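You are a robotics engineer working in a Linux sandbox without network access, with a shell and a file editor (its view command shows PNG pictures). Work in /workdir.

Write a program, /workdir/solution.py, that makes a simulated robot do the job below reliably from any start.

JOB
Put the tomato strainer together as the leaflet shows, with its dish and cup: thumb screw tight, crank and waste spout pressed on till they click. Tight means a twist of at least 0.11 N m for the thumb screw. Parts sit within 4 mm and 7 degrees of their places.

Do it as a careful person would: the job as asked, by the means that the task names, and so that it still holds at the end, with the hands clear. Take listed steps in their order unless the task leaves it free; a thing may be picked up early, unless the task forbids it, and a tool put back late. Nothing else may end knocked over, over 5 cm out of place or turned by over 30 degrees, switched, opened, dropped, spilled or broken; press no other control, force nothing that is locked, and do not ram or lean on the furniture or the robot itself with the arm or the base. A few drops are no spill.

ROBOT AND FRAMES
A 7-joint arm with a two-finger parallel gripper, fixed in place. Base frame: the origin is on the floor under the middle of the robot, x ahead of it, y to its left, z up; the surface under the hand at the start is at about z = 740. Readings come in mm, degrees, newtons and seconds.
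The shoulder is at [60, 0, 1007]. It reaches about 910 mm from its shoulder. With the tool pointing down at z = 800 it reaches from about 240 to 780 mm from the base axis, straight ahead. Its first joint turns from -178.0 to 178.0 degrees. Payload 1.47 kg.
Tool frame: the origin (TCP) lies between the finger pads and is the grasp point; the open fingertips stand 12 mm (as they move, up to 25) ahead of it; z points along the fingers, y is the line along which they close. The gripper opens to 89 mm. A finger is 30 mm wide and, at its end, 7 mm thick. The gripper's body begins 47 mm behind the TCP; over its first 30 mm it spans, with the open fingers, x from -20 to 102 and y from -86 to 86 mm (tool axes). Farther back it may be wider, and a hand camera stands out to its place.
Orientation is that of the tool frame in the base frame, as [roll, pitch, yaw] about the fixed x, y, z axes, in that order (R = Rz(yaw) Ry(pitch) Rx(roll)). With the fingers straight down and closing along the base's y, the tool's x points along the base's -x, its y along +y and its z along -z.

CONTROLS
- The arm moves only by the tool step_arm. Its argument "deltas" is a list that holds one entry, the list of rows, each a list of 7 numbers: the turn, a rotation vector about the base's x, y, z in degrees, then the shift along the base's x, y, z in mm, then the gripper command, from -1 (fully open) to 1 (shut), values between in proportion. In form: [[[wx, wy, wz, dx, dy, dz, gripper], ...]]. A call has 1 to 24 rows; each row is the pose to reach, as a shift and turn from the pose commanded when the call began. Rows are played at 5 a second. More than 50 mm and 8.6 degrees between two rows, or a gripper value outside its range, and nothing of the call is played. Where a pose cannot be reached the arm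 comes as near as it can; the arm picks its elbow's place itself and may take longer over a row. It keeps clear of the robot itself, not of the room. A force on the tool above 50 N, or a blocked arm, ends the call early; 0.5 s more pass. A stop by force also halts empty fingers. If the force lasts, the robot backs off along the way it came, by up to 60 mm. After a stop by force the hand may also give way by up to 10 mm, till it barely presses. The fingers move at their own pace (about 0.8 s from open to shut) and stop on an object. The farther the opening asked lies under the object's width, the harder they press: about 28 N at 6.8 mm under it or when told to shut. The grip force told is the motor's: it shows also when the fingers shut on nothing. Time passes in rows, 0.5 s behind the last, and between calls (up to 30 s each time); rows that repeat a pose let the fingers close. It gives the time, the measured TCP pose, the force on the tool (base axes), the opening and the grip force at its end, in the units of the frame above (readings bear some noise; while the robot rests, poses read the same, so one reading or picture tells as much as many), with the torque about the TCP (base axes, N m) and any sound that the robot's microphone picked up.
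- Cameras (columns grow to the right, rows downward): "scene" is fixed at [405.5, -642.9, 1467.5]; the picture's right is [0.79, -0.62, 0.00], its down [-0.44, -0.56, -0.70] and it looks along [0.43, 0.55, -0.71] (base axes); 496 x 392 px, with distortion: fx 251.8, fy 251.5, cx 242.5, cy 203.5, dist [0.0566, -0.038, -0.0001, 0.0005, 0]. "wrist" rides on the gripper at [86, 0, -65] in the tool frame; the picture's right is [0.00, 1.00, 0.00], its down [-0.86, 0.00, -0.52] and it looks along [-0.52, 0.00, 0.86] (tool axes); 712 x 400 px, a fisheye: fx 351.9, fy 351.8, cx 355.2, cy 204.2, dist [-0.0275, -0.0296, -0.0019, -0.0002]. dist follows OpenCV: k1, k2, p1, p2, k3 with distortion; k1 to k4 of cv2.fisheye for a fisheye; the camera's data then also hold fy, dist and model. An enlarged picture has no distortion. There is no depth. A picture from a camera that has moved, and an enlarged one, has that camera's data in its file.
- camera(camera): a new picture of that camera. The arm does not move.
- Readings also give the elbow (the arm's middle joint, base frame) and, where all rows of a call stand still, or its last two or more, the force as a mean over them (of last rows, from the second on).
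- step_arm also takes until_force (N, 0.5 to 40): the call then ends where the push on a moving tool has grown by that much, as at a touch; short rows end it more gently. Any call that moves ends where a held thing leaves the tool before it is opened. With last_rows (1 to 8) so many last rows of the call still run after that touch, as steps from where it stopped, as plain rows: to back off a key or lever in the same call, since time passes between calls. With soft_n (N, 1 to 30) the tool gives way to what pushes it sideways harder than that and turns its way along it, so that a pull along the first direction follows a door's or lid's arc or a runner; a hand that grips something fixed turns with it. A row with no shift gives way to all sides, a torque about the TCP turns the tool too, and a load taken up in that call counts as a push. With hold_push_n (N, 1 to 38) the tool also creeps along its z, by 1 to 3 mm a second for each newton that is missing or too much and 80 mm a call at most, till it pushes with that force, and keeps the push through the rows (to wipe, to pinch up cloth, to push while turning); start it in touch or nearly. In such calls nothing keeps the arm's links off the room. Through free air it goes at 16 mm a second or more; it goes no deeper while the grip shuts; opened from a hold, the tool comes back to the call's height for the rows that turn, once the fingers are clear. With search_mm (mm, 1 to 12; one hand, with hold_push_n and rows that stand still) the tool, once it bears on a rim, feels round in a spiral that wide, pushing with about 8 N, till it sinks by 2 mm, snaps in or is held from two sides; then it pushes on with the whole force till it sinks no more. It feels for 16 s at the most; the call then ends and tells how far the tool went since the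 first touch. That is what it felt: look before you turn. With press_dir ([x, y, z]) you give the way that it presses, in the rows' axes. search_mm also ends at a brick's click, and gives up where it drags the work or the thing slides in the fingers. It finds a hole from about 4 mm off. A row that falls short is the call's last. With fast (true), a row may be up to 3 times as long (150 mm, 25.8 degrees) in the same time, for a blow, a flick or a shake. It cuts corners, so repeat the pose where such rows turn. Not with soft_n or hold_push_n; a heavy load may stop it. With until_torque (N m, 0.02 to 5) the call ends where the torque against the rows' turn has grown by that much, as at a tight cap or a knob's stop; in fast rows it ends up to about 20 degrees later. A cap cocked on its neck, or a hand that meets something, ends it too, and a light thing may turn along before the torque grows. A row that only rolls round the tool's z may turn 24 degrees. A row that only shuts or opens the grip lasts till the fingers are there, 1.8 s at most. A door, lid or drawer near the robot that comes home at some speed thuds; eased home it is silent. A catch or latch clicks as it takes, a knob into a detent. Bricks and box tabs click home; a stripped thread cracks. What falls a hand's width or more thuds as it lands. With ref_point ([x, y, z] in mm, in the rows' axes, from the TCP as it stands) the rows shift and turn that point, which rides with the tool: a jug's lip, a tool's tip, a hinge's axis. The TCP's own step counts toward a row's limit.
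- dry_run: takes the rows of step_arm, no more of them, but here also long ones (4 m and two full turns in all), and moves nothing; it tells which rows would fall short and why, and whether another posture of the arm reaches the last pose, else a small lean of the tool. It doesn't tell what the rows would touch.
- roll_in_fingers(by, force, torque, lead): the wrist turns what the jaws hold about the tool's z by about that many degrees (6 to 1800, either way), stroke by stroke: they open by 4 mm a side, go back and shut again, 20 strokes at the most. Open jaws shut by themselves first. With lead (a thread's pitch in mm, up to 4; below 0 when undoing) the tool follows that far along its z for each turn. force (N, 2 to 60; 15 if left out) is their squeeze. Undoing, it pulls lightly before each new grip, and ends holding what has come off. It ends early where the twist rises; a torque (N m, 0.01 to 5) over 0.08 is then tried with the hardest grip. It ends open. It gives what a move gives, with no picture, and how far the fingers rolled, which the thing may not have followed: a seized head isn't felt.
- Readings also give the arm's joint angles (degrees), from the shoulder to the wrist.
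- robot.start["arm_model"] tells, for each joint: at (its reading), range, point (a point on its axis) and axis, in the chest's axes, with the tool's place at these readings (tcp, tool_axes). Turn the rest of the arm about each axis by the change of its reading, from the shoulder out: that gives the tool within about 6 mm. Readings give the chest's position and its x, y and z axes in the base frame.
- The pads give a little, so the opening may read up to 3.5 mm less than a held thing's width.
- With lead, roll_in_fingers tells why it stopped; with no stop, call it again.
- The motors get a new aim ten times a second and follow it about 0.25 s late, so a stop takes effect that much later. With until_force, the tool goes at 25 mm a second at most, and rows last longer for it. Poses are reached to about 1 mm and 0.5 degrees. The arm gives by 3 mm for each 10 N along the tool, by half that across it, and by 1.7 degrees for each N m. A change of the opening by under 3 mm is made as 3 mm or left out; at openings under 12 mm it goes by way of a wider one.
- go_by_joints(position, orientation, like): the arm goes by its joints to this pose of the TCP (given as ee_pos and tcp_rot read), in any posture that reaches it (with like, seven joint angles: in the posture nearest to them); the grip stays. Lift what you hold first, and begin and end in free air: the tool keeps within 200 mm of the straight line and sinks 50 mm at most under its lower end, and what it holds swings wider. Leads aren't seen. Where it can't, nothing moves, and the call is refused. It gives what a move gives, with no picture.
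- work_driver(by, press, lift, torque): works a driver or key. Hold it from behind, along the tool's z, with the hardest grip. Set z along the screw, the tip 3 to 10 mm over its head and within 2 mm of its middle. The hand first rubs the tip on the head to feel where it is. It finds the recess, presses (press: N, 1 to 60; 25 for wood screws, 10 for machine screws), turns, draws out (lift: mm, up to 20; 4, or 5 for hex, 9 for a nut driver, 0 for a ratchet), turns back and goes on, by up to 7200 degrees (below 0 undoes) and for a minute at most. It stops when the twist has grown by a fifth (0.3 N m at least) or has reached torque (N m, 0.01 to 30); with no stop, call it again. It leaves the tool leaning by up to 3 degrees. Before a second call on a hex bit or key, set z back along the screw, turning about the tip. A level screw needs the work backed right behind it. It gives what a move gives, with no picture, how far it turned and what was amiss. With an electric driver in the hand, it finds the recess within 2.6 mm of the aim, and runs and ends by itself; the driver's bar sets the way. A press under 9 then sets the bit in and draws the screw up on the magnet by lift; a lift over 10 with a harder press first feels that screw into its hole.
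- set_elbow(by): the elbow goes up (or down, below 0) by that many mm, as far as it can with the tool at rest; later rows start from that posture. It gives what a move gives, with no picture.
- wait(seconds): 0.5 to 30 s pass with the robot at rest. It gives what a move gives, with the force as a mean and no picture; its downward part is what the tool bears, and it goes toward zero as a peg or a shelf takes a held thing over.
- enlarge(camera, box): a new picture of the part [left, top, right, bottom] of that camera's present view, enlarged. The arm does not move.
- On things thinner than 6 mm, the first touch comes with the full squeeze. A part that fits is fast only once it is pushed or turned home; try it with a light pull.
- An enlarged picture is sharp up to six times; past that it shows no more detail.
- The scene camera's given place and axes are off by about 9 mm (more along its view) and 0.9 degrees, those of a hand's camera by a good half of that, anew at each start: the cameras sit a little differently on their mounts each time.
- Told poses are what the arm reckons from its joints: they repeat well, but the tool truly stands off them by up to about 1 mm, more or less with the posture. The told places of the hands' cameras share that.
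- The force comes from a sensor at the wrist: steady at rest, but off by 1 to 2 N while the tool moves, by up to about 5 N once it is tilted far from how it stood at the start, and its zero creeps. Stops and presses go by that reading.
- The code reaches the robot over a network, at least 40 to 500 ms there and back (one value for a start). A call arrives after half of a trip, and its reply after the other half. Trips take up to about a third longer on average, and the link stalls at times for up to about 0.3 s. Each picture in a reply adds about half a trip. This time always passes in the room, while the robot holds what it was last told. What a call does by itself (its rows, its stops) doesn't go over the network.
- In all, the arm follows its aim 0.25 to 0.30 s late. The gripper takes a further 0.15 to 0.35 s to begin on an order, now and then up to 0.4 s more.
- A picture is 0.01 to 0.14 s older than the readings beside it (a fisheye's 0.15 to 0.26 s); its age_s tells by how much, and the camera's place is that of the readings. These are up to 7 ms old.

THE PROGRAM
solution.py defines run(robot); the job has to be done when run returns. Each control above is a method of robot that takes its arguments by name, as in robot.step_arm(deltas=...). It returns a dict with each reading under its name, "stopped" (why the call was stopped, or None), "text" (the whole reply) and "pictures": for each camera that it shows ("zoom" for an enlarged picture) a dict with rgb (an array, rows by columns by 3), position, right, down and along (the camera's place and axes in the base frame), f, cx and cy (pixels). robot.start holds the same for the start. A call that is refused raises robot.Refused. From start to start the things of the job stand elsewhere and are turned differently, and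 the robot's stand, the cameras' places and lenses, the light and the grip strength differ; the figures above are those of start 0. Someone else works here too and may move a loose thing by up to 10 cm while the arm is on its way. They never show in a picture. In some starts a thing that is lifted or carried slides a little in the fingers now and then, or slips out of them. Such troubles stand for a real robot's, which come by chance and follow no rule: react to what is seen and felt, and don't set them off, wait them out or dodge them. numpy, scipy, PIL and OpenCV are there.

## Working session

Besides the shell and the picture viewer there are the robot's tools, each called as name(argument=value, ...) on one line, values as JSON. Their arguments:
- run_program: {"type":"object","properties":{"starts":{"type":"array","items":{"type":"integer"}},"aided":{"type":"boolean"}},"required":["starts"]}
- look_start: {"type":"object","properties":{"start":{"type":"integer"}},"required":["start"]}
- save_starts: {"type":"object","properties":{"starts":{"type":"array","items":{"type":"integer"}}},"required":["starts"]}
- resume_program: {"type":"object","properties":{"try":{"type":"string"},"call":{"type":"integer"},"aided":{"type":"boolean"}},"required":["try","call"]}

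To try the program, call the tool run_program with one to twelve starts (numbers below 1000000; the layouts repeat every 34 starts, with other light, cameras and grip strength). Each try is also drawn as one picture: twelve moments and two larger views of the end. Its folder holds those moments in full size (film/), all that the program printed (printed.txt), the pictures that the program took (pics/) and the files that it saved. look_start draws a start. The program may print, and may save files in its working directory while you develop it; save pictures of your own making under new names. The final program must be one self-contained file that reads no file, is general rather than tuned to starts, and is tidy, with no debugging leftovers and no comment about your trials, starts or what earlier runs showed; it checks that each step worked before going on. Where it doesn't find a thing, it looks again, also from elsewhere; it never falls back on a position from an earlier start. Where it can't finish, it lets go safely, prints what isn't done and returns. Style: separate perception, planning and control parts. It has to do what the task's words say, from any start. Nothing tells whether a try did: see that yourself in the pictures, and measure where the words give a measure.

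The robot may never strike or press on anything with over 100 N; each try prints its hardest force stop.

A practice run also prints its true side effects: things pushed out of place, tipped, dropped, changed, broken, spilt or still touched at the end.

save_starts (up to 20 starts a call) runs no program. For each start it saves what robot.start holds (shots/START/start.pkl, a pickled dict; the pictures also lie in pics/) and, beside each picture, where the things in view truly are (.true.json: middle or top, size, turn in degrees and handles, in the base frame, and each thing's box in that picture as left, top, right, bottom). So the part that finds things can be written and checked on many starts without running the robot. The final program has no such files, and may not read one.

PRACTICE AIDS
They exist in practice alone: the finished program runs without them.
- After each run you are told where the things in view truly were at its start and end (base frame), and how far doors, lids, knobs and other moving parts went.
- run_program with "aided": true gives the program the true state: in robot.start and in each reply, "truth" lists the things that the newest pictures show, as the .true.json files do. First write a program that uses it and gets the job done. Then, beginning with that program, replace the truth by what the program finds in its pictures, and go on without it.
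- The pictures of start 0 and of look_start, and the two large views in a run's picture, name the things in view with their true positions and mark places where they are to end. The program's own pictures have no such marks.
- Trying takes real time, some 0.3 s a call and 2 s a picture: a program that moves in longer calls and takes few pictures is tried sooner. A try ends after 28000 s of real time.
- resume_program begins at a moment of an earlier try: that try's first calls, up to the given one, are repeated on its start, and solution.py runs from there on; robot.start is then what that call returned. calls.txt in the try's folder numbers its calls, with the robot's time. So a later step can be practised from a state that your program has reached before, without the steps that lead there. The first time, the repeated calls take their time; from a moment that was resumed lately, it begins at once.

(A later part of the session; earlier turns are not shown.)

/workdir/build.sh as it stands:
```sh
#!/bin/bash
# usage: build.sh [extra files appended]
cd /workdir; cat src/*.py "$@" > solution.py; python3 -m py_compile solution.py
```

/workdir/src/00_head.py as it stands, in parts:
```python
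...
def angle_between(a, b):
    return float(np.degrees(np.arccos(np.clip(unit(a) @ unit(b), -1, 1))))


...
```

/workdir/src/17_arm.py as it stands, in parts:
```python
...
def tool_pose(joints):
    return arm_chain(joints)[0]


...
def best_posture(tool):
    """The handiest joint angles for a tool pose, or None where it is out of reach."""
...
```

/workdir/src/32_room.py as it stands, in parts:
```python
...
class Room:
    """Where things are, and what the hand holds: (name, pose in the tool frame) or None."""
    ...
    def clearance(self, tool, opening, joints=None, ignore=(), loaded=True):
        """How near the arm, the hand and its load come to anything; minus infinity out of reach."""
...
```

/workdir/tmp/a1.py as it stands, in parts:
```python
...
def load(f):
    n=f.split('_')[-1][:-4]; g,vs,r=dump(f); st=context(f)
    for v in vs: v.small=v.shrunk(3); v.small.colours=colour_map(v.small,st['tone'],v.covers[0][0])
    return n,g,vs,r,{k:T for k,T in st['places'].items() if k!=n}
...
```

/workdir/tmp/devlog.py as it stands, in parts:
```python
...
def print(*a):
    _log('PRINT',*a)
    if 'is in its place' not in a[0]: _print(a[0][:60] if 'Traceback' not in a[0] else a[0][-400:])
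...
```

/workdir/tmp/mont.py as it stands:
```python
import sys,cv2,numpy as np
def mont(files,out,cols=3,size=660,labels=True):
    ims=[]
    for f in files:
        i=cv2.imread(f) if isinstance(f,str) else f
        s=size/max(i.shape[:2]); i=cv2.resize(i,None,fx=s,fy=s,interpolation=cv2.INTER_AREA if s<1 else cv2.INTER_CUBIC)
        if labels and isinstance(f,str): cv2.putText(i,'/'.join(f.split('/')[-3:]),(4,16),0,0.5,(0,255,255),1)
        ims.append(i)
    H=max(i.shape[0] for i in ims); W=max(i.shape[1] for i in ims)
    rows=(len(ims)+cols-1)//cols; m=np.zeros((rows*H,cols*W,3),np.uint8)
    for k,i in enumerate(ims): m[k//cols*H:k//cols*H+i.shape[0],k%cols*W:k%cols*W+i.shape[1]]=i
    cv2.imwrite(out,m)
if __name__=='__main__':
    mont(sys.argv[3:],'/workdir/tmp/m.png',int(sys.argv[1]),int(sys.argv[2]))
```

```bash
cd /workdir/tmp; cat dev.py | head -20; python3 - <<'EOF'
import pickle,numpy as np
for s in (10,30):
    P,_=pickle.load(open(f'lay2_{s}.pkl','rb')); print(s,{k:v[:3,3].round().tolist() for k,v in P.items()})
EOF
ls ../runs | grep -E "start(10|44|78|112|146|180|214|248|30|64|98|132|166|234)$"
```

```text
import glob,pickle,sys,time,os,json
sys.path.insert(0,'/workdir/tmp')
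from mont import mont
for f in sorted(glob.glob(os.environ.get('SRC','/workdir/src')+'/*.py')): exec(compile(open(f).read(),f,'exec'))
np.set_printoptions(precision=2,suppress=True,linewidth=200)
def loadv(f,mount=np.eye(4)): return View(pickle.load(open('/workdir/runs/'+f+'.pkl','rb'))[0],mount)
def overlay(v,items,crop=True,size=640):
    im=v.rgb[:,:,::-1].copy(); allp=[]
    for sh,T in items:
        p,_=sh.edges(T,v.eye,4/v.scale_at(apply(T,sh.centre))); 
        for c,pl in v.covers:
            if c is not sh: p=p[~c.hides(pl,p,v.eye)]
        u=v.project(p); allp.append(u[v.holds(u)])
    u=np.vstack(allp)
    if not len(u): return im
    lo=np.maximum(u.min(0)-25,0).astype(int); hi=np.minimum(u.max(0)+25,v.size).astype(int)
    if not crop: lo=np.zeros(2,int); hi=v.size
    s=size/max(hi-lo); im=cv2.resize(im[lo[1]:hi[1],lo[0]:hi[0]],None,fx=s,fy=s,interpolation=cv2.INTER_CUBIC)
    for q in (u-lo+0.5)*s-0.5: cv2.circle(im,(int(q[0]*16),int(q[1]*16)),10,(255,0,255),-1,cv2.LINE_AA,4)
    return im
10 {'stand': [570.0, 119.0, 740.0], 'leaflet': [758.0, -372.0, 740.0], 'rest': [362.0, -70.0, 740.0], 'block': [400.0, 422.0, 740.0], 'hopper': [694.0, 388.0, 740.0], 'dish': [485.0, -432.0, 740.0], 'cup': [508.0, -212.0, 740.0], 'plunger': [570.0, 304.0, 740.0], 'auger': [355.0, 138.0, 786.0], 'screen': [363.0, -132.0, 786.0], 'spout': [371.0, -287.0, 786.0], 'crank': [374.0, 253.0, 751.0], 'bushing': [354.0, 173.0, 786.0], 'screw': [717.0, -229.0, 752.0]}
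30 {'stand': [630.0, -176.0, 741.0], 'leaflet': [672.0, -591.0, 740.0], 'rest': [212.0, -326.0, 740.0], 'block': [724.0, 158.0, 740.0], 'hopper': [794.0, -66.0, 740.0], 'dish': [352.0, -469.0, 740.0], 'cup': [584.0, -357.0, 740.0], 'plunger': [887.0, 23.0, 740.0], 'auger': [460.0, -48.0, 786.0], 'screen': [284.0, -242.0, 786.0], 'spout': [151.0, -391.0, 786.0], 'crank': [537.0, 60.0, 751.0], 'screw': [849.0, 77.0, 752.0]}
025_start10
041_start44
046_start112
047_start30
048_start30
049_start64
050_start64
051_start146
052_start146
054_start166
054_start180
056_start214
057_start214
059_start234
060_start248
```

```bash
cd /workdir/tmp; (SRC=/workdir/src_bak37 OMP_NUM_THREADS=1 timeout 100 python3 -u sim.py plain 10 > s1.txt 2>&1; cut -c1-250 s1.txt); grep -n -A14 "STEP fit screw" ../runs/060_start248/log.txt | cut -c1-220 | head -50; grep -n -A10 "STEP fit screw" ../runs/056_start214/log.txt ../runs/057_start214/log.txt | cut -c1-220 | head -40
```

```text
seed 10 layout 10 done 4 16s route 7s {}
     tight screw False
     Trouble with the screw: there is no way to grip the screw.
     STOP LOST screw
57:[137 268s] STEP fit screw cpu 41
58-[137 268s]   grasp screw cost 41  #5 [499. 549. 771.] lean 22>90 face 90
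59-[142 280s]    lying screw q=0.81 moved [ 0.1 -0.5 -0.6] 2deg err [ 0.1 -0.7 -0.4] (true [498.0, 562.0, 752.0] 89.0/90)
60-[142 280s]   grasp screw cost 43  #5 [498. 548. 770.] lean 22>88 face 88
61-[146 289s]   took screw gap 24.8 27.4
62-[148 290s]    held screw q=0.79 gap 24.8 change [ 0.6  0.2 -0.5  0.3 -0.1 -0.8] err [-0.5  0.5 -0.2] (true [498.0, 561.0, 782.0] 54.0/90)
63-[148 290s]    carry line [498. 562.] h30 > [476. 520.] h31 > [538. 369.] h149 > [586. 139.] h170 > [570.  57.] h128
64-[154 305s]    stand from here [-0.1  0.4  0.4]
65-[157 308s]    held screw q=0.81 gap 24.8 change [-0.1 -0.1  0.1 -0.2  0.1  0.5] err [0.3 0.5 0. ] (true [570.0, 57.0, 939.0] -90.0/1)
66-[159 317s]   push screw True short by -0.4 [570.  39. 907.] lean 68>90 face -90 F [-0.2 -0.4  2.5] gap 24.8 j [ -5.  31. -18. 104.  66.  94.  40.]
67-[163 322s]    seated screw q=0.88 offsets [0.3 0.5 1. ] in stand [ 62.3   0.1 135.1] err [-0.2  0.2  0.2] (true [570.0, 57.0, 894.0] -91.0/0)
68-[167 327s]    stand from here [-0.2  0.  -0.1]
69-[170 397s]    roll ['fingers rolled: 1060.0'] [570.5  56.9 926.3]
70-[171 459s]    roll ['fingers rolled: 900.0'] [569.9  56.7 924.8]
71-[172 493s]    roll_in_fingers the twist at the wrist rose to the torque asked for [] F [ 0.   0.2 -0.4] gap 36.6
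../runs/056_start214/log.txt:68:[154 276s] STEP fit screw cpu 50
../runs/056_start214/log.txt-69-[154 276s]   grasp screw cost 40  #5 [498. 551. 771.] lean 22>86 face 86
../runs/056_start214/log.txt-70-[159 286s]    lying screw q=0.81 moved [-2.  -1.5  0.3] 4deg err [-0.   0.   0.4] (true [498.0, 562.0, 752.0] 89.0/90)
../runs/056_start214/log.txt-71-[159 286s]   grasp screw cost 43  #5 [498. 549. 771.] lean 22>89 face 89
../runs/056_start214/log.txt-72-[163 294s]   took screw gap 24.8 28.3
../runs/056_start214/log.txt-73-[165 295s]    held screw q=0.77 gap 24.8 change [ 0.3  0.2 -0.2  0.   0.1 -0. ] err [-0.2  0.4 -0.1] (true [498.0, 562.0, 783.0] 2.0/90)
../runs/056_start214/log.txt-74-[165 295s]    carry line [498. 562.] h31 > [480. 522.] h31 > [546. 376.] h137 > [590. 147.] h166 > [570.  57.] h127
../runs/056_start214/log.txt-75-[171 309s]    stand from here [0.3 0.1 0.1]
../runs/056_start214/log.txt-76-[174 311s]    held screw q=0.77 gap 24.8 change [-0.  -0.1  0.  -0.   0.1  0.1] err [-0.3  0.8  0.3] (true [571.0, 56.0, 939.0] -76.0/0)
../runs/056_start214/log.txt-77-[176 319s]   push screw True short by -0.3 [575.  40. 907.] lean 68>105 face -75 F [-1.7  0.   4.9] gap 24.8 j [ -8.  41. -15.  87.  59. 106.  39.]
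../runs/056_start214/log.txt-78-[180 324s]    seated screw q=0.88 offsets [-0.   0.4  0.8] in stand [ 62.4   0.1 134.8] err [0.1 0.3 0.1] (true [570.0, 57.0, 894.0] -76.0/0)
```

```bash
cd /workdir; ./build.sh tmp/devlog.py; cp -r src src_bak38; awk 'length>120' src/*.py
```

```text
(no output)
```

run_program(starts=[261,262,263,264,265,266,267,268,269,282,288,290], aided=true)

```text
start 261: the program ran to its end; ended at 1098 s after 425 calls; force stops 0; side effects: none; picture: runs/063_start261/film.png
truly, at the start (base frame, mm): pulp dish middle [619.0, -193.0, 761.0], turned 69.0 degrees; skins cup middle [556.0, -66.0, 766.0], turned 52.0 degrees; strainer auger middle [368.0, 146.0, 787.0], turned -86.0 degrees; strainer screen middle [385.0, -67.0, 786.0], turned -85.0 degrees; shaft bushing middle [356.0, 304.0, 786.0], turned -86.0 degrees; strainer hopper middle [584.0, 490.0, 784.0], turned 160.0 degrees; strainer plunger middle [476.0, 364.0, 804.0], turned -178.0 degrees; thumb screw middle [727.0, 283.0, 752.0], turned 147.0 degrees; strainer crank middle [377.0, 408.0, 751.0], turned 153.0 degrees; waste spout middle [395.0, -191.0, 786.0], turned -112.0 degrees; drying rest middle [376.0, 50.0, 763.0], turned -86.0 degrees
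truly, at the end (base frame, mm): pulp dish middle [570.0, 146.0, 775.0], turned 89.0 degrees; skins cup middle [569.0, 57.0, 780.0], turned 144.0 degrees; strainer screen middle [570.0, 163.0, 844.0], turned 1.0 degrees; shaft bushing middle [570.0, 311.0, 844.0], turned 63.0 degrees; strainer hopper middle [570.0, 270.0, 923.0], turned 102.0 degrees; strainer plunger middle [570.0, 269.0, 941.0], turned 150.0 degrees; thumb screw middle [570.0, 207.0, 888.0], turned -12.0 degrees; strainer crank middle [570.0, 358.0, 810.0], turned 171.0 degrees; waste spout middle [571.0, 95.0, 844.0], turned 1.0 degrees; drying rest middle [376.0, 50.0, 763.0], turned -86.0 degrees; tomato strainer leaflet middle [846.0, -24.0, 873.0], turned -80.0 degrees
The strainer is put together.

start 262: the program ran to its end; ended at 1318 s after 616 calls; force stops 0; side effects: none; picture: runs/063_start262/film.png
truly, at the start (base frame, mm): pulp dish middle [637.0, -203.0, 761.0], turned 129.0 degrees; skins cup middle [679.0, -337.0, 766.0], turned -90.0 degrees; strainer auger middle [456.0, 77.0, 787.0], turned -87.0 degrees; strainer screen middle [467.0, -136.0, 786.0], turned -87.0 degrees; shaft bushing middle [447.0, 235.0, 786.0], turned -87.0 degrees; strainer hopper middle [758.0, 411.0, 784.0], turned -119.0 degrees; strainer plunger middle [585.0, 553.0, 804.0], turned 106.0 degrees; thumb screw middle [374.0, 207.0, 752.0], turned 48.0 degrees; strainer crank middle [441.0, 332.0, 751.0], turned 173.0 degrees; waste spout middle [473.0, -261.0, 786.0], turned -113.0 degrees; drying rest middle [461.0, -19.0, 763.0], turned -87.0 degrees
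truly, at the end (base frame, mm): pulp dish middle [621.0, 45.0, 775.0], turned 90.0 degrees; skins cup middle [620.0, -43.0, 780.0], turned -116.0 degrees; strainer screen middle [620.0, 63.0, 844.0], turned 171.0 degrees; strainer hopper middle [620.0, 169.0, 923.0], turned -166.0 degrees; strainer plunger middle [620.0, 170.0, 941.0], turned 71.0 degrees; thumb screw middle [620.0, 107.0, 888.0], turned 172.0 degrees; strainer crank middle [621.0, 258.0, 810.0], turned 173.0 degrees; waste spout middle [620.0, -5.0, 843.0], turned 131.0 degrees; drying rest middle [460.0, -19.0, 763.0], turned -87.0 degrees
Trouble with the screw: the screw is not where it was.
The strainer is put together.

start 263: the program ran to its end; ended at 876 s after 353 calls; force stops 0; side effects: none; picture: runs/063_start263/film.png
truly, at the start (base frame, mm): pulp dish middle [634.0, -263.0, 761.0], turned 72.0 degrees; skins cup middle [615.0, -144.0, 766.0], turned -133.0 degrees; strainer auger middle [431.0, 108.0, 787.0], turned -95.0 degrees; strainer screen middle [413.0, -104.0, 786.0], turned -95.0 degrees; shaft bushing middle [445.0, 266.0, 786.0], turned -95.0 degrees; strainer hopper middle [794.0, 413.0, 784.0], turned -21.0 degrees; strainer plunger middle [540.0, 563.0, 804.0], turned -13.0 degrees; thumb screw middle [471.0, 431.0, 752.0], turned 5.0 degrees; strainer crank middle [573.0, 411.0, 751.0], turned -163.0 degrees; waste spout middle [402.0, -229.0, 786.0], turned -121.0 degrees; drying rest middle [423.0, 13.0, 763.0], turned -95.0 degrees
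truly, at the end (base frame, mm): pulp dish middle [620.0, 146.0, 775.0], turned 90.0 degrees; skins cup middle [621.0, 58.0, 780.0], turned -39.0 degrees; strainer screen middle [620.0, 163.0, 844.0], turned 12.0 degrees; shaft bushing middle [620.0, 312.0, 844.0], turned 0.0 degrees; strainer hopper middle [620.0, 270.0, 923.0], turned -15.0 degrees; strainer plunger middle [621.0, 270.0, 941.0], turned -26.0 degrees; thumb screw middle [620.0, 207.0, 888.0], turned -73.0 degrees; strainer crank middle [621.0, 358.0, 810.0], turned 179.0 degrees; waste spout middle [620.0, 95.0, 844.0], turned 22.0 degrees; drying rest middle [424.0, 12.0, 763.0], turned -95.0 degrees
The strainer is put together.

start 264: the program ran to its end; ended at 695 s after 311 calls; force stops 9, the hardest at 64 N; side effects: none; picture: runs/063_start264/film.png
truly, at the start (base frame, mm): pulp dish middle [589.0, -378.0, 761.0], turned 51.0 degrees; skins cup middle [655.0, -220.0, 766.0], turned 69.0 degrees; strainer auger middle [432.0, 87.0, 787.0], turned -95.0 degrees; strainer screen middle [414.0, -126.0, 786.0], turned -95.0 degrees; shaft bushing middle [445.0, 244.0, 786.0], turned -95.0 degrees; strainer hopper middle [576.0, 301.0, 784.0], turned 12.0 degrees; strainer plunger middle [634.0, 506.0, 804.0], turned 124.0 degrees; thumb screw middle [583.0, 442.0, 752.0], turned 26.0 degrees; strainer crank middle [370.0, 339.0, 751.0], turned 175.0 degrees; waste spout middle [403.0, -251.0, 786.0], turned -121.0 degrees; drying rest middle [424.0, -9.0, 763.0], turned -95.0 degrees
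truly, at the end (base frame, mm): pulp dish middle [570.0, 45.0, 775.0], turned 90.0 degrees; skins cup middle [570.0, -43.0, 780.0], turned -18.0 degrees; strainer auger middle [570.0, 126.0, 844.0], turned 0.0 degrees; strainer screen middle [570.0, 63.0, 844.0], turned 168.0 degrees; shaft bushing middle [570.0, 211.0, 844.0], turned 165.0 degrees; strainer hopper middle [550.0, 426.0, 784.0], turned 44.0 degrees; strainer plunger middle [634.0, 506.0, 804.0], turned 124.0 degrees; thumb screw middle [570.0, 107.0, 888.0], turned -59.0 degrees; strainer crank middle [571.0, 258.0, 810.0], turned 178.0 degrees; waste spout middle [570.0, -5.0, 844.0], turned 111.0 degrees; drying rest middle [424.0, -9.0, 763.0], turned -95.0 degrees
Trouble with the crank: the arm was stopped on its way: the 
Trouble with the hopper: the arm was stopped on its way: the
Trouble with the hopper: the arm was stopped on its way: the
Trouble with the hopper: the arm was stopped on its way: the
Trouble with the hopper: the arm was stopped on its way: the
Trouble with the hopper: the arm was stopped on its way: the
Trouble with the hopper: the arm was stopped on its way: the
Trouble with the hopper: the arm was stopped on its way: the
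Trouble with the hopper: the arm was stopped on its way: the
Not done: hopper, plunger.

start 265: the program ran to its end; ended at 956 s after 430 calls; force stops 0; side effects: none; picture: runs/063_start265/film.png
truly, at the start (base frame, mm): pulp dish middle [750.0, -160.0, 761.0], turned 153.0 degrees; skins cup middle [829.0, 170.0, 766.0], turned -162.0 degrees; strainer auger middle [536.0, 38.0, 787.0], turned -88.0 degrees; strainer screen middle [544.0, -175.0, 786.0], turned -88.0 degrees; shaft bushing middle [531.0, 196.0, 786.0], turned -88.0 degrees; strainer hopper middle [777.0, 322.0, 784.0], turned 158.0 degrees; strainer plunger middle [612.0, 340.0, 804.0], turned 99.0 degrees; thumb screw middle [597.0, 504.0, 752.0], turned -63.0 degrees; strainer crank middle [524.0, 373.0, 751.0], turned -172.0 degrees; waste spout middle [548.0, -300.0, 786.0], turned -114.0 degrees
truly, at the end (base frame, mm): pulp dish middle [670.0, 95.0, 775.0], turned -90.0 degrees; skins cup middle [670.0, 8.0, 780.0], turned 126.0 degrees; strainer screen middle [670.0, 113.0, 844.0], turned 171.0 degrees; shaft bushing middle [670.0, 261.0, 844.0], turned 180.0 degrees; strainer hopper middle [670.0, 219.0, 923.0], turned -175.0 degrees; strainer plunger middle [670.0, 219.0, 941.0], turned 91.0 degrees; thumb screw middle [670.0, 157.0, 888.0], turned -80.0 degrees; strainer crank middle [671.0, 308.0, 810.0], turned 178.0 degrees; waste spout middle [671.0, 45.0, 843.0], turned 147.0 degrees; drying rest middle [537.0, -58.0, 763.0], turned -87.0 degrees
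Trouble with the bushing: the bushing slipped out of the fin
The strainer is put together.

start 266: the program ran to its end; ended at 897 s after 390 calls; force stops 0; side effects: none; picture: runs/063_start266/film.png
truly, at the start (base frame, mm): pulp dish middle [540.0, -179.0, 761.0], turned 55.0 degrees; skins cup middle [530.0, -390.0, 766.0], turned 86.0 degrees; strainer auger middle [399.0, 140.0, 787.0], turned -88.0 degrees; strainer screen middle [409.0, -74.0, 786.0], turned -87.0 degrees; shaft bushing middle [392.0, 297.0, 786.0], turned -88.0 degrees; strainer hopper middle [588.0, 428.0, 784.0], turned -149.0 degrees; strainer plunger middle [650.0, 560.0, 804.0], turned -93.0 degrees; thumb screw middle [408.0, 636.0, 752.0], turned -167.0 degrees; strainer crank middle [372.0, 395.0, 751.0], turned 171.0 degrees; waste spout middle [414.0, -199.0, 786.0], turned -114.0 degrees; drying rest middle [404.0, 44.0, 763.0], turned -87.0 degrees
truly, at the end (base frame, mm): pulp dish middle [570.0, 96.0, 775.0], turned 90.0 degrees; skins cup middle [571.0, 8.0, 780.0], turned 82.0 degrees; strainer screen middle [570.0, 113.0, 844.0], turned 166.0 degrees; shaft bushing middle [570.0, 261.0, 844.0], turned 176.0 degrees; strainer hopper middle [570.0, 220.0, 923.0], turned -138.0 degrees; strainer plunger middle [571.0, 220.0, 941.0], turned -116.0 degrees; thumb screw middle [570.0, 157.0, 888.0], turned 154.0 degrees; strainer crank middle [570.0, 308.0, 810.0], turned 157.0 degrees; waste spout middle [570.0, 45.0, 844.0], turned 25.0 degrees; drying rest middle [404.0, 44.0, 763.0], turned -87.0 degrees
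The strainer is put together.

start 267: the program ran to its end; ended at 835 s after 365 calls; force stops 0; side effects: none; picture: runs/063_start267/film.png
truly, at the start (base frame, mm): pulp dish middle [554.0, -193.0, 761.0], turned -164.0 degrees; skins cup middle [682.0, -180.0, 766.0], turned 4.0 degrees; strainer auger middle [399.0, -23.0, 787.0], turned -83.0 degrees; strainer screen middle [425.0, -235.0, 786.0], turned -83.0 degrees; shaft bushing middle [380.0, 134.0, 786.0], turned -83.0 degrees; strainer hopper middle [581.0, 291.0, 784.0], turned -42.0 degrees; strainer plunger middle [341.0, 491.0, 804.0], turned 158.0 degrees; thumb screw middle [420.0, 235.0, 752.0], turned -10.0 degrees; strainer crank middle [429.0, 349.0, 751.0], turned -167.0 degrees; waste spout middle [441.0, -359.0, 786.0], turned -109.0 degrees; peg block middle [400.0, 472.0, 752.0], turned -90.0 degrees
truly, at the end (base frame, mm): pulp dish middle [571.0, 45.0, 775.0], turned 90.0 degrees; skins cup middle [570.0, -43.0, 780.0], turned -14.0 degrees; strainer screen middle [570.0, 63.0, 844.0], turned 9.0 degrees; strainer hopper middle [570.0, 169.0, 923.0], turned -116.0 degrees; strainer plunger middle [571.0, 169.0, 941.0], turned 121.0 degrees; thumb screw middle [570.0, 107.0, 888.0], turned -58.0 degrees; strainer crank middle [570.0, 258.0, 810.0], turned -5.0 degrees; waste spout middle [570.0, -5.0, 843.0], turned 31.0 degrees; drying rest middle [412.0, -118.0, 763.0], turned -83.0 degrees
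The strainer is put together.

start 268: the program ran to its end; ended at 836 s after 369 calls; force stops 0; side effects: none; picture: runs/063_start268/film.png
truly, at the start (base frame, mm): pulp dish middle [351.0, -468.0, 761.0], turned 128.0 degrees; skins cup middle [583.0, -359.0, 766.0], turned 65.0 degrees; strainer auger middle [396.0, -120.0, 787.0], turned -131.0 degrees; strainer screen middle [255.0, -281.0, 786.0], turned -131.0 degrees; shaft bushing middle [500.0, -1.0, 786.0], turned -131.0 degrees; strainer hopper middle [792.0, -67.0, 784.0], turned 153.0 degrees; strainer plunger middle [884.0, 23.0, 804.0], turned 108.0 degrees; thumb screw middle [830.0, 86.0, 752.0], turned -30.0 degrees; strainer crank middle [584.0, 48.0, 751.0], turned 121.0 degrees; waste spout middle [173.0, -375.0, 786.0], turned -158.0 degrees; drying rest middle [332.0, -193.0, 763.0], turned -131.0 degrees
truly, at the end (base frame, mm): pulp dish middle [542.0, -265.0, 775.0], turned -135.0 degrees; skins cup middle [479.0, -326.0, 780.0], turned 131.0 degrees; strainer screen middle [554.0, -252.0, 844.0], turned 124.0 degrees; shaft bushing middle [659.0, -148.0, 844.0], turned -45.0 degrees; strainer hopper middle [629.0, -177.0, 923.0], turned -117.0 degrees; strainer plunger middle [629.0, -176.0, 941.0], turned 86.0 degrees; thumb screw middle [585.0, -221.0, 888.0], turned -90.0 degrees; strainer crank middle [693.0, -116.0, 810.0], turned 134.0 degrees; waste spout middle [506.0, -300.0, 844.0], turned 87.0 degrees; drying rest middle [332.0, -193.0, 763.0], turned -131.0 degrees
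The strainer is put together.

start 269: the program ran to its end; ended at 912 s after 363 calls; force stops 0; side effects: none; picture: runs/063_start269/film.png
truly, at the start (base frame, mm): pulp dish middle [651.0, -304.0, 761.0], turned -80.0 degrees; skins cup middle [530.0, -208.0, 766.0], turned -91.0 degrees; strainer auger middle [428.0, -39.0, 787.0], turned -86.0 degrees; strainer screen middle [443.0, -252.0, 786.0], turned -86.0 degrees; shaft bushing middle [416.0, 118.0, 786.0], turned -86.0 degrees; strainer hopper middle [648.0, 317.0, 784.0], turned -136.0 degrees; strainer plunger middle [511.0, 581.0, 804.0], turned -9.0 degrees; thumb screw middle [592.0, 460.0, 752.0], turned -87.0 degrees; strainer crank middle [485.0, 294.0, 751.0], turned -164.0 degrees; waste spout middle [452.0, -377.0, 786.0], turned -112.0 degrees; drying rest middle [435.0, -135.0, 763.0], turned -86.0 degrees
truly, at the end (base frame, mm): pulp dish middle [621.0, -5.0, 775.0], turned -90.0 degrees; skins cup middle [620.0, -92.0, 780.0], turned -132.0 degrees; strainer screen middle [620.0, 13.0, 844.0], turned 167.0 degrees; shaft bushing middle [620.0, 161.0, 844.0], turned 175.0 degrees; strainer hopper middle [621.0, 120.0, 923.0], turned -128.0 degrees; strainer plunger middle [621.0, 119.0, 941.0], turned -42.0 degrees; thumb screw middle [620.0, 57.0, 888.0], turned -148.0 degrees; strainer crank middle [620.0, 208.0, 810.0], turned 167.0 degrees; waste spout middle [620.0, -55.0, 844.0], turned 152.0 degrees; drying rest middle [435.0, -135.0, 763.0], turned -86.0 degrees
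The strainer is put together.

start 282: the program ran to its end; ended at 848 s after 393 calls; force stops 0; side effects: none; picture: runs/063_start282/film.png
truly, at the start (base frame, mm): pulp dish middle [486.0, -431.0, 761.0], turned 163.0 degrees; skins cup middle [507.0, -213.0, 766.0], turned 166.0 degrees; strainer auger middle [360.0, 25.0, 787.0], turned -88.0 degrees; strainer screen middle [367.0, -188.0, 786.0], turned -88.0 degrees; shaft bushing middle [354.0, 183.0, 786.0], turned -88.0 degrees; strainer hopper middle [693.0, 388.0, 784.0], turned -4.0 degrees; strainer plunger middle [569.0, 303.0, 804.0], turned 5.0 degrees; thumb screw middle [498.0, 562.0, 752.0], turned 89.0 degrees; strainer crank middle [393.0, 298.0, 751.0], turned -159.0 degrees; waste spout middle [371.0, -313.0, 786.0], turned -114.0 degrees; drying rest middle [363.0, -71.0, 763.0], turned -88.0 degrees
truly, at the end (base frame, mm): pulp dish middle [570.0, -4.0, 775.0], turned 90.0 degrees; skins cup middle [570.0, -92.0, 780.0], turned 107.0 degrees; strainer screen middle [570.0, 13.0, 844.0], turned 134.0 degrees; shaft bushing middle [570.0, 162.0, 844.0], turned 0.0 degrees; strainer hopper middle [570.0, 121.0, 923.0], turned -97.0 degrees; strainer plunger middle [570.0, 120.0, 941.0], turned -28.0 degrees; thumb screw middle [570.0, 57.0, 888.0], turned -73.0 degrees; strainer crank middle [570.0, 208.0, 810.0], turned -177.0 degrees; waste spout middle [570.0, -55.0, 844.0], turned 166.0 degrees; drying rest middle [362.0, -71.0, 763.0], turned -88.0 degrees
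Trouble with the bushing: the bushing slipped out of the fin
Trouble with the crank: the plunger is in the way.
The strainer is put together.

start 288: the program ran to its end; ended at 835 s after 374 calls; force stops 0; side effects: none; picture: runs/063_start288/film.png
truly, at the start (base frame, mm): pulp dish middle [616.0, -339.0, 761.0], turned 175.0 degrees; skins cup middle [507.0, -299.0, 766.0], turned 35.0 degrees; strainer auger middle [411.0, 21.0, 787.0], turned -92.0 degrees; strainer screen middle [403.0, -192.0, 786.0], turned -92.0 degrees; shaft bushing middle [417.0, 179.0, 786.0], turned -92.0 degrees; strainer hopper middle [658.0, 279.0, 784.0], turned -48.0 degrees; strainer plunger middle [524.0, 313.0, 804.0], turned 25.0 degrees; thumb screw middle [493.0, 398.0, 752.0], turned -29.0 degrees; strainer crank middle [384.0, 287.0, 751.0], turned 169.0 degrees; waste spout middle [399.0, -317.0, 786.0], turned -119.0 degrees; peg block middle [400.0, 472.0, 752.0], turned -90.0 degrees; drying rest middle [408.0, -74.0, 763.0], turned -92.0 degrees
truly, at the end (base frame, mm): pulp dish middle [570.0, 46.0, 775.0], turned 90.0 degrees; skins cup middle [571.0, -42.0, 780.0], turned 11.0 degrees; strainer screen middle [570.0, 63.0, 844.0], turned 10.0 degrees; strainer hopper middle [571.0, 170.0, 923.0], turned 113.0 degrees; strainer plunger middle [571.0, 170.0, 941.0], turned 55.0 degrees; thumb screw middle [570.0, 107.0, 888.0], turned -59.0 degrees; strainer crank middle [571.0, 258.0, 810.0], turned 179.0 degrees; waste spout middle [571.0, -5.0, 844.0], turned 49.0 degrees; drying rest middle [408.0, -74.0, 763.0], turned -92.0 degrees; tomato strainer leaflet middle [816.0, -105.0, 873.0], turned -88.0 degrees
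The strainer is put together.

start 290: the program ran to its end; ended at 831 s after 366 calls; force stops 0; side effects: none; picture: runs/063_start290/film.png
truly, at the start (base frame, mm): pulp dish middle [557.0, -248.0, 761.0], turned 171.0 degrees; skins cup middle [568.0, -47.0, 766.0], turned 118.0 degrees; strainer auger middle [405.0, 88.0, 787.0], turned -98.0 degrees; strainer screen middle [377.0, -123.0, 786.0], turned -97.0 degrees; shaft bushing middle [425.0, 245.0, 786.0], turned -98.0 degrees; strainer hopper middle [637.0, 643.0, 784.0], turned 142.0 degrees; strainer plunger middle [739.0, 407.0, 804.0], turned -105.0 degrees; thumb screw middle [516.0, 366.0, 752.0], turned 0.0 degrees; strainer crank middle [509.0, 454.0, 751.0], turned -156.0 degrees; waste spout middle [361.0, -247.0, 786.0], turned -124.0 degrees; drying rest middle [392.0, -7.0, 763.0], turned -97.0 degrees
truly, at the end (base frame, mm): pulp dish middle [570.0, 146.0, 775.0], turned 90.0 degrees; skins cup middle [570.0, 58.0, 780.0], turned -139.0 degrees; strainer screen middle [570.0, 163.0, 844.0], turned 169.0 degrees; shaft bushing middle [570.0, 312.0, 844.0], turned 0.0 degrees; strainer hopper middle [571.0, 270.0, 923.0], turned 161.0 degrees; strainer plunger middle [570.0, 270.0, 941.0], turned -112.0 degrees; thumb screw middle [570.0, 207.0, 888.0], turned -56.0 degrees; strainer crank middle [570.0, 358.0, 810.0], turned 2.0 degrees; waste spout middle [570.0, 95.0, 844.0], turned 33.0 degrees; drying rest middle [393.0, -7.0, 763.0], turned -97.0 degrees; tomato strainer leaflet middle [783.0, -108.0, 873.0], turned -92.0 degrees
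The strainer is put together.
```

```bash
cd /workdir; grep -n -E "STEP|PRINT|SWING|stopped|force on|NO ROUTE|REFUSED|blocked|grasp|laying|TRUTH" runs/063_start264/log.txt | cut -c1-260 | tail -60; grep -c "SWING called" runs/063*/log.txt; grep -E "NO ROUTE" runs/063*/log.txt | cut -c1-200 | head
```

```text
60:[134 237s]   grasp screw cost 111  #16 [572. 437. 767.] lean 0>-154 face 206
75:[175 460s] PRINT The screw is in its place.
76:[175 460s] STEP clear_away hopper cpu 53
77:[175 460s]   grasp hopper cost 5  #1 [562. 356. 834.] lean 0>0 face 15
79:[179 467s]   grasp hopper cost 6  #1 [562. 355. 834.] lean 0>-161 face 15
82:[185 476s]   laying hopper [510. 464. 834.] lean 0>-13 face 45
84:[188 488s]    step_arm stopped in row 14: force  [] F [-0.1  0.5 -0.1] gap 6.3
86:[192 492s] STEP fit bushing cpu 59
87:[192 492s]   grasp bushing cost 21  #0 [450. 266. 806.] lean 0>40 face 85
89:[197 499s]   grasp bushing cost 22  #0 [447. 261. 806.] lean 0>-95 face 85
97:[215 529s] PRINT The bushing is in its place.
98:[215 529s] STEP fit crank cpu 62
99:[215 529s]   grasp crank cost 16  #44 [370. 325. 769.] lean 0>86 face -4
101:[220 537s]   grasp crank cost 15  #44 [369. 324. 768.] lean 0>-25 face -5
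110:[238 574s] STEP hang_crank crank cpu 64
114:[249 595s] PRINT The crank is in its place.
115:[249 595s] STEP fit spout cpu 66
117:[255 602s]   grasp spout cost 27  #0 [ 404. -252.  804.] lean 0>-140 face -95
119:[260 610s]   grasp spout cost 28  #0 [ 403. -253.  804.] lean 0>-95 face -95
128:[278 637s] STEP level_spout spout cpu 69
129:[283 651s]    step_arm stopped in row 18: force  [] F [-0.2  1.3 -0.2] gap 0.0
132:[292 660s] PRINT The spout is in its place.
133:[292 660s] STEP keep crank cpu 70
134:[293 664s]    go_by_joints the force on the tool passed its limit at 52 N (the readings are from after the stop); the commanded pose is now the measured one [] F [ 5.1 -1.1 -0.2] gap 0.0
135:[293 664s]    SWING off [472. 257. 919.] lean 45>0 face 0 got [555. 175. 916.] lean 45>4 face -17 [ 33.   9.   5. 134.  82. -24. -36.] wanted [ 56.  11.   1. 130. 104. -38. -60.]
136:[293 664s] PRINT Trouble with the crank: the arm was stopped on its way: the force on the tool passed its limit at 52 N (the readings are from after the stop); the commanded pose is now the measured one.
140:[295 664s] STEP fit hopper cpu 70
141:[295 664s]   grasp hopper cost 6  #0 [580. 379. 834.] lean 0>7 face 33
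142:[297 668s]    go_by_joints the force on the tool passed its limit at 52 N (the readings are from after the stop); the commanded pose is now the measured one [] F [ 0.  -2.6  2.8] gap 26.5
143:[297 668s]    SWING off [580. 379. 894.] lean 0>7 face 33 got [567. 194. 915.] lean 44>11 face -14 [ 33.  10.   4. 132.  82. -18. -39.] wanted [35. 38.  2. 75. -1. 67.  4.]
144:[297 668s] PRINT Trouble with the hopper: the arm was stopped on its way: the force on the tool passed its limit at 52 N (the readings are from after the stop); the commanded pose is now the measured one.
145:[297 668s]   grasp hopper cost 6  #1 [533. 479. 834.] lean 0>7 face 18
146:[298 670s]    go_by_joints the force on the tool passed its limit at 56 N (the readings are from after the stop); the commanded pose is now the measured one [] F [-5.9 -4.1  8.1] gap 33.6
147:[298 670s]    SWING off [533. 479. 894.] lean 0>7 face 18 got [568. 197. 915.] lean 44>13 face -14 [ 32.   9.   4. 132.  80. -17. -36.] wanted [45. 46.  1. 62. -1. 72. 28.]
148:[298 670s] PRINT Trouble with the hopper: the arm was stopped on its way: the force on the tool passed its limit at 56 N (the readings are from after the stop); the commanded pose is now the measured one.
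149:[298 670s]   grasp hopper cost 7  #1 [500. 452. 834.] lean 0>7 face 63
150:[300 674s]    go_by_joints the force on the tool passed its limit at 64 N (the readings are from after the stop); the commanded pose is now the measured one [] F [-2.5 -2.5  6.2] gap 26.0
151:[300 674s]    SWING off [500. 452. 924.] lean 0>7 face 63 got [566. 193. 914.] lean 44>13 face -13 [ 33.   9.   3. 133.  80. -16. -37.] wanted [ 44.  34.   3.  77.  -2.  69. -16.]
152:[300 674s] PRINT Trouble with the hopper: the arm was stopped on its way: the force on the tool passed its limit at 64 N (the readings are from after the stop); the commanded pose is now the measured one.
153:[300 674s]   grasp hopper cost 8  #1 [494. 423. 833.] lean 0>7 face 93
154:[301 676s]    go_by_joints the force on the tool passed its limit at 60 N (the readings are from after the stop); the commanded pose is now the measured one [] F [-5.6 -4.5  8.3] gap 33.2
155:[301 676s]    SWING off [494. 423. 923.] lean 0>7 face 93 got [566. 196. 914.] lean 43>15 face -10 [ 33.   8.   2. 133.  79. -14. -38.] wanted [ 43.  28.   2.  86.  -1.  66. -48.]
156:[301 676s] PRINT Trouble with the hopper: the arm was stopped on its way: the force on the tool passed its limit at 60 N (the readings are from after the stop); the commanded pose is now the measured one.
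157:[301 676s]   grasp hopper cost 9  #0 [553. 370. 834.] lean 0>7 face 3
158:[303 680s]    go_by_joints the force on the tool passed its limit at 58 N (the readings are from after the stop); the commanded pose is now the measured one [] F [-4.2 -4.   6.1] gap 25.6
159:[303 680s]    SWING off [553. 370. 894.] lean 0>7 face 3 got [566. 192. 914.] lean 43>16 face -11 [ 32.   8.   2. 134.  77. -13. -36.] wanted [33. 32.  5. 85. -3. 63. 36.]
160:[303 680s] PRINT Trouble with the hopper: the arm was stopped on its way: the force on the tool passed its limit at 58 N (the readings are from after the stop); the commanded pose is now the measured one.
161:[303 680s]   grasp hopper cost 10  #0 [600. 401. 834.] lean 0>7 face 63
162:[304 682s]    go_by_joints the force on the tool passed its limit at 61 N (the readings are from after the stop); the commanded pose is now the measured one [] F [-5.9 -4.2  9.3] gap 31.5
163:[304 682s]    SWING off [600. 401. 924.] lean 0>7 face 63 got [566. 194. 914.] lean 43>17 face -10 [ 32.   8.   2. 134.  76. -12. -36.] wanted [ 40.  45.  -6.  59.   4.  76. -28.]
164:[304 682s] PRINT Trouble with the hopper: the arm was stopped on its way: the force on the tool passed its limit at 61 N (the readings are from after the stop); the commanded pose is now the measured one.
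165:[304 682s]   grasp hopper cost 11  #1 [503. 396. 834.] lean 0>7 face 123
166:[306 686s]    go_by_joints the force on the tool passed its limit at 62 N (the readings are from after the stop); the commanded pose is now the measured one [] F [-6.2 -4.7  8.7] gap 26.0
167:[306 686s]    SWING off [503. 396. 924.] lean 0>7 face 123 got [565. 192. 913.] lean 42>18 face -6 [ 30.   7.   3. 135.  72. -11. -36.] wanted [ 39.  26.   3.  90.  -2.  64. -80.]
168:[306 686s] PRINT Trouble with the hopper: the arm was stopped on its way: the force on the tool passed its limit at 62 N (the readings are from after the stop); the commanded pose is now the measured one.
169:[306 686s]   grasp hopper cost 11  #0 [524. 376. 834.] lean 0>7 face -27
170:[307 689s]    go_by_joints the force on the tool passed its limit at 58 N (the readings are from after the stop); the commanded pose is now the measured one [] F [-6.3 -5.6  8.6] gap 32.8
171:[307 689s]    SWING off [524. 376. 894.] lean 0>7 face -27 got [566. 194. 914.] lean 42>20 face -9 [ 32.   6.  -0. 136.  66.  -9. -28.] wanted [35. 28.  5. 91. -3. 61. 68.]
172:[307 689s] PRINT Trouble with the hopper: the arm was stopped on its way: the force on the tool passed its limit at 58 N (the readings are from after the stop); the commanded pose is now the measured one.
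174:[311 695s] PRINT Not done: hopper, plunger.
runs/063_start261/log.txt:0
runs/063_start262/log.txt:0
runs/063_start263/log.txt:0
runs/063_start264/log.txt:0
runs/063_start265/log.txt:0
runs/063_start266/log.txt:0
runs/063_start267/log.txt:0
runs/063_start268/log.txt:0
runs/063_start269/log.txt:0
runs/063_start282/log.txt:0
runs/063_start288/log.txt:0
runs/063_start290/log.txt:0
runs/063_start262/log.txt:[454 985s]    NO ROUTE line 45 [521. 208. 885.] lean 60>-0 face -0 -> [521. 208. 884.] lean 60>-0 face -0 [28. 28.]
runs/063_start262/log.txt:[454 985s]    NO ROUTE swing 60 [521. 208. 885.] lean 60>-0 face -0 -> [521. 208. 884.] lean 60>-0 face -0 [28. 28.]
```

View /workdir/runs/063_start264/film.png

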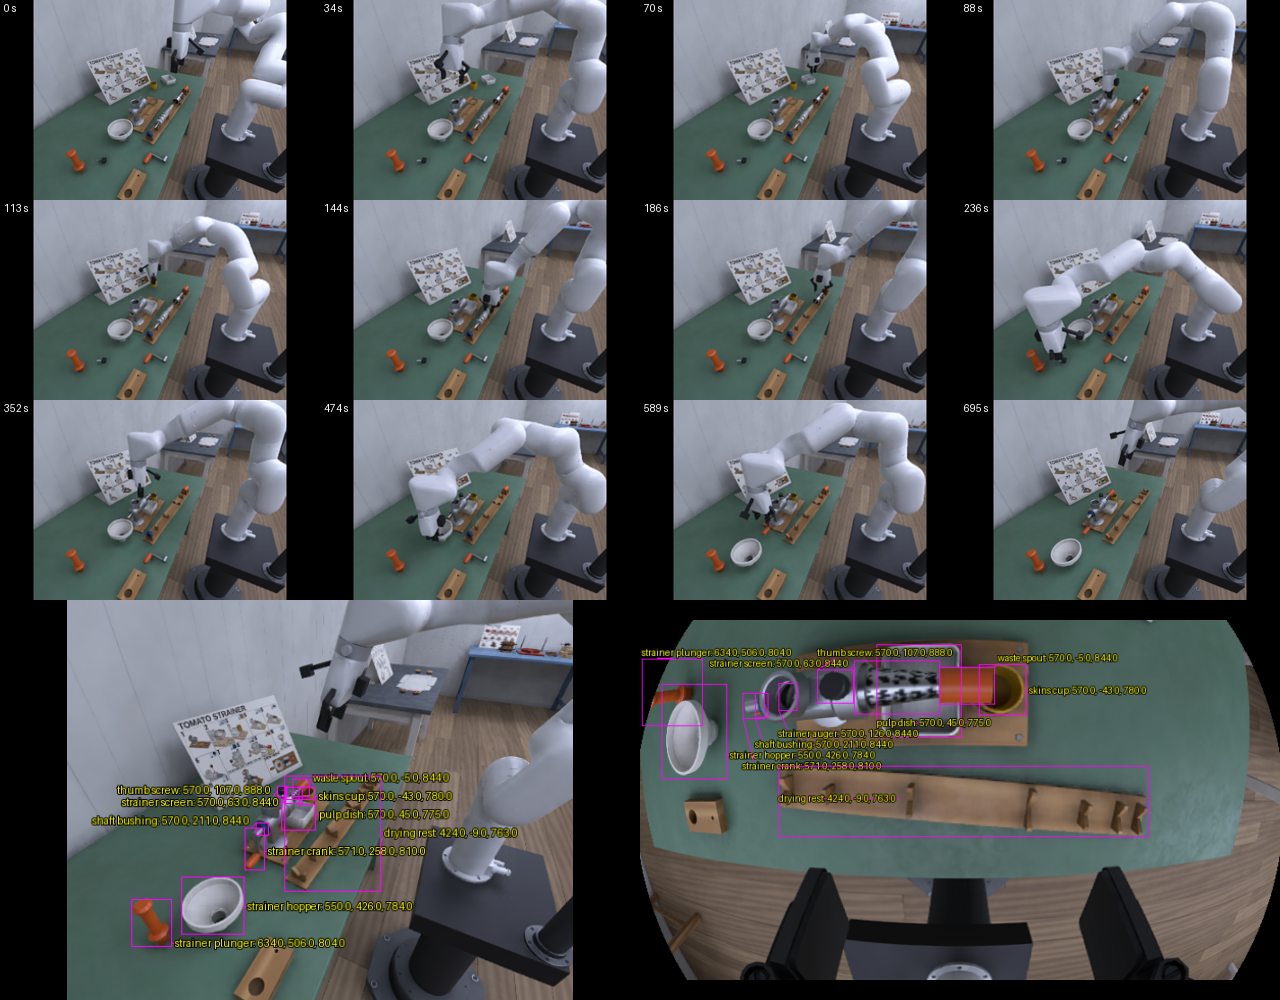

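```bash
cd /workdir; sed -n 128,139p runs/063_start264/log.txt | cut -c1-250; ls runs/063_start264 | grep -v jpg | tail -22; sed -n 284,296p runs/063_start264/calls.txt | cut -c1-330; grep -B3 -A3 -E "force on the tool passed" runs/062_start256/log.txt | cut -c1-250; grep -l "force on the tool passed" runs/0[4-6]*/log.txt
```

```text
[278 637s] STEP level_spout spout cpu 69
[283 651s]    step_arm stopped in row 18: force  [] F [-0.2  1.3 -0.2] gap 0.0
[292 660s]    seated spout q=1.00 offsets [0.7 0.5 0.2] in stand [149.7   0.2 103.4] err [ 0.3  0.  -0.7] (true [570.0, -5.0, 844.0] 111.0/90)
[292 660s]   levelled True [ 0.7  0.2 -1.6]
[292 660s] PRINT The spout is in its place.
[292 660s] STEP keep crank cpu 70
[293 664s]    go_by_joints the force on the tool passed its limit at 52 N (the readings are from after the stop); the commanded pose is now the measured one [] F [ 5.1 -1.1 -0.2] gap 0.0
[293 664s]    SWING off [472. 257. 919.] lean 45>0 face 0 got [555. 175. 916.] lean 45>4 face -17 [ 33.   9.   5. 134.  82. -24. -36.] wanted [ 56.  11.   1. 130. 104. -38. -60.]
[293 664s] PRINT Trouble with the crank: the arm was stopped on its way: the force on the tool passed its limit at 52 N (the readings are from after the stop); the commanded pose is now the measured one.
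[295 664s]    seated crank q=0.94 offsets [-0.9  1.2  0. ] in stand [-52.1   0.4 103.6] err [-0.3 -0.2 -0.3] (true [571.0, 258.0, 810.0] 178.0/90)
[295 664s]   hang crank 0.5
[295 664s]   hung True 0.5
d0278_seated_spout.pkl
d0292_seated_spout.pkl
d0295_seated_crank.pkl
film
film.png
log.txt
pics
printed.txt
s0034_dish.state
s0057_cup.state
s0079_auger.state
s0103_screen.state
s0127_screw.state
s0175_hopper.state
s0192_bushing.state
s0215_crank.state
s0238_crank.state
s0249_spout.state
s0278_spout.state
s0292_crank.state
s0295_hopper.state
solution.py
284 652.6 s step_arm
285 654.0 s step_arm
286 655.7 s go_by_joints
287 657.2 s go_by_joints
288 658.3 s wait
289 658.3 s enlarge
290 659.5 s step_arm
291 660.5 s wait
292 660.6 s enlarge
293 663.5 s go_by_joints
294 664.5 s wait
295 664.6 s enlarge
296 667.0 s step_arm
[513 1169s]   grasp spout cost 17  #0 [571.  92. 861.] lean 1>90 face -90
[516 1176s]   took spout gap 35.9 27.7
[524 1196s]    step_arm stopped in row 17: force  [] F [-0.5  1.  -0.6] gap 0.0
[532 1210s]    go_by_joints the force on the tool passed its limit at 62 N (the readings are from after the stop); the commanded pose is now the measured one [] F [-1.  -4.  -0.6] gap 0.0
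[532 1210s]    SWING off [524.  89. 943.] lean 20>-0 face -0 got [563. 180. 921.] lean 46>8 face -19 [ 30.   8.   6. 137.  71. -22. -23.] wanted [  3. -10.   9. 138.  -5.  32.  16.]
[532 1210s] PRINT Trouble with the spout: the arm was stopped on its way: the force on the tool passed its limit at 62 N (the readings are from after the stop); the commanded pose is now the measured one.
[533 1211s]    SHORT [563. 180. 951.] lean 46>8 face -19 got [562. 184. 951.] lean 46>9 face -19 [ 32.   6.   5. 129.  98. -21. -50.] clock: 1211.1 ee_pos: [562.5, 184.0, 950.9] tcp_rot: [-153.9, -39.7, -28.8] ft_force: [-0.4, 0.7, -1.9] wrist_torque
[536 1221s]    step_arm stopped in row 17: force  [] F [-0.5  0.9 -0.1] gap 0.0
[546 1237s]    seated spout q=0.82 offsets [3.4 1.3 0.8] in stand [152.4   0.4 103.1] err [ 0.1 -3.1 -0.3] (true [570.0, 95.0, 843.0] 1.0/91)
runs/062_start256/log.txt
runs/063_start264/log.txt
```

```bash
cd /workdir/tmp; cat > t264.py <<'EOF'
from dev import *
d=pickle.load(open('../runs/063_start264/s0292_crank.state','rb'))
_,views,_=pickle.load(open('../runs/063_start264/d0292_seated_spout.pkl','rb'))
room=Room(); room.places=d['places']; room.table=d['table']
for v in views: print(v['tool'][:3,3], best_posture(v['tool']))
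T=views[-1]['tool']; q0=best_posture(T)
q1=np.array([56,11,1,130,104,-38,-60.])
for q in np.linspace(q0,q1,14):
    P=tool_pose(q); print(q.round(),P[:3,3].round(),round(angle_between(P[:3,2],-Z)),round(room.clearance(P,0,q),1))
for q in ([33,9,5,134,82,-24,-36],[33,10,4,132,82,-18,-39]):
    q=np.array(q,float);P=tool_pose(q); print('stop',P[:3,3].round(),room.clearance(P,0,q))
EOF
python3 t264.py; ls ../runs/063_start264/pics | tail -8; cat ../runs/063_start264/pics/$(ls ../runs/063_start264/pics | grep json | tail -2 | head -1) | head -30
```

```text
[506.8  -5.7 938.8] [  0.53 -17.84  -1.42 152.97  -1.06  14.62   0.  ]
[524.4  -5.3 948.1] [  3.67 -11.81  -4.39 139.79  -0.98  32.16   0.  ]
[  4. -12.  -4. 140.  -1.  32.   0.] [524.  -5. 948.] 20 40.0
[  8. -10.  -4. 139.   7.  27.  -5.] [545.  38. 956.] 25 40.0
[ 12.  -8.  -4. 138.  15.  21.  -9.] [561.  78. 964.] 30 32.4
[ 16.  -7.  -3. 138.  23.  16. -14.] [574. 113. 972.] 35 36.2
[ 20.  -5.  -3. 137.  31.  11. -18.] [583. 144. 979.] 39 40.0
[ 24.  -3.  -2. 136.  39.   5. -23.] [587. 171. 983.] 43 40.0
[ 28.  -1.  -2. 135.  47.  -0. -28.] [588. 194. 985.] 46 40.0
[ 32.   0.  -1. 135.  56.  -6. -32.] [585. 212. 984.] 48 40.0
[ 36.   2.  -1. 134.  64. -11. -37.] [578. 227. 979.] 50 40.0
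[ 40.   4.  -1. 133.  72. -16. -42.] [566. 238. 971.] 50 40.0
[ 44.   6.  -0. 132.  80. -22. -46.] [549. 247. 961.] 50 40.0
[ 48.   7.   0. 132.  88. -27. -51.] [528. 252. 948.] 49 40.0
[ 52.   9.   1. 131.  96. -33. -55.] [501. 254. 934.] 47 40.0
[ 56.  11.   1. 130. 104. -38. -60.] [470. 254. 919.] 45 40.0
stop [558. 177. 918.] -0.7913753680899488
stop [564. 196. 909.] -0.31868154473151833
329_zoom.json
329_zoom.png
332_zoom.json
332_zoom.png
335_zoom.json
335_zoom.png
352_wrist.json
352_wrist.png
{"position": [567.7, 145.0, 1017.7], "right": [-0.1822, -0.9484, -0.2597], "down": [-0.9516, 0.2366, -0.1964], "along": [0.2477, 0.2114, -0.9455], "f": 1737.9, "cx": 762.7, "cy": -192.7, "age_s": 0.228}
```

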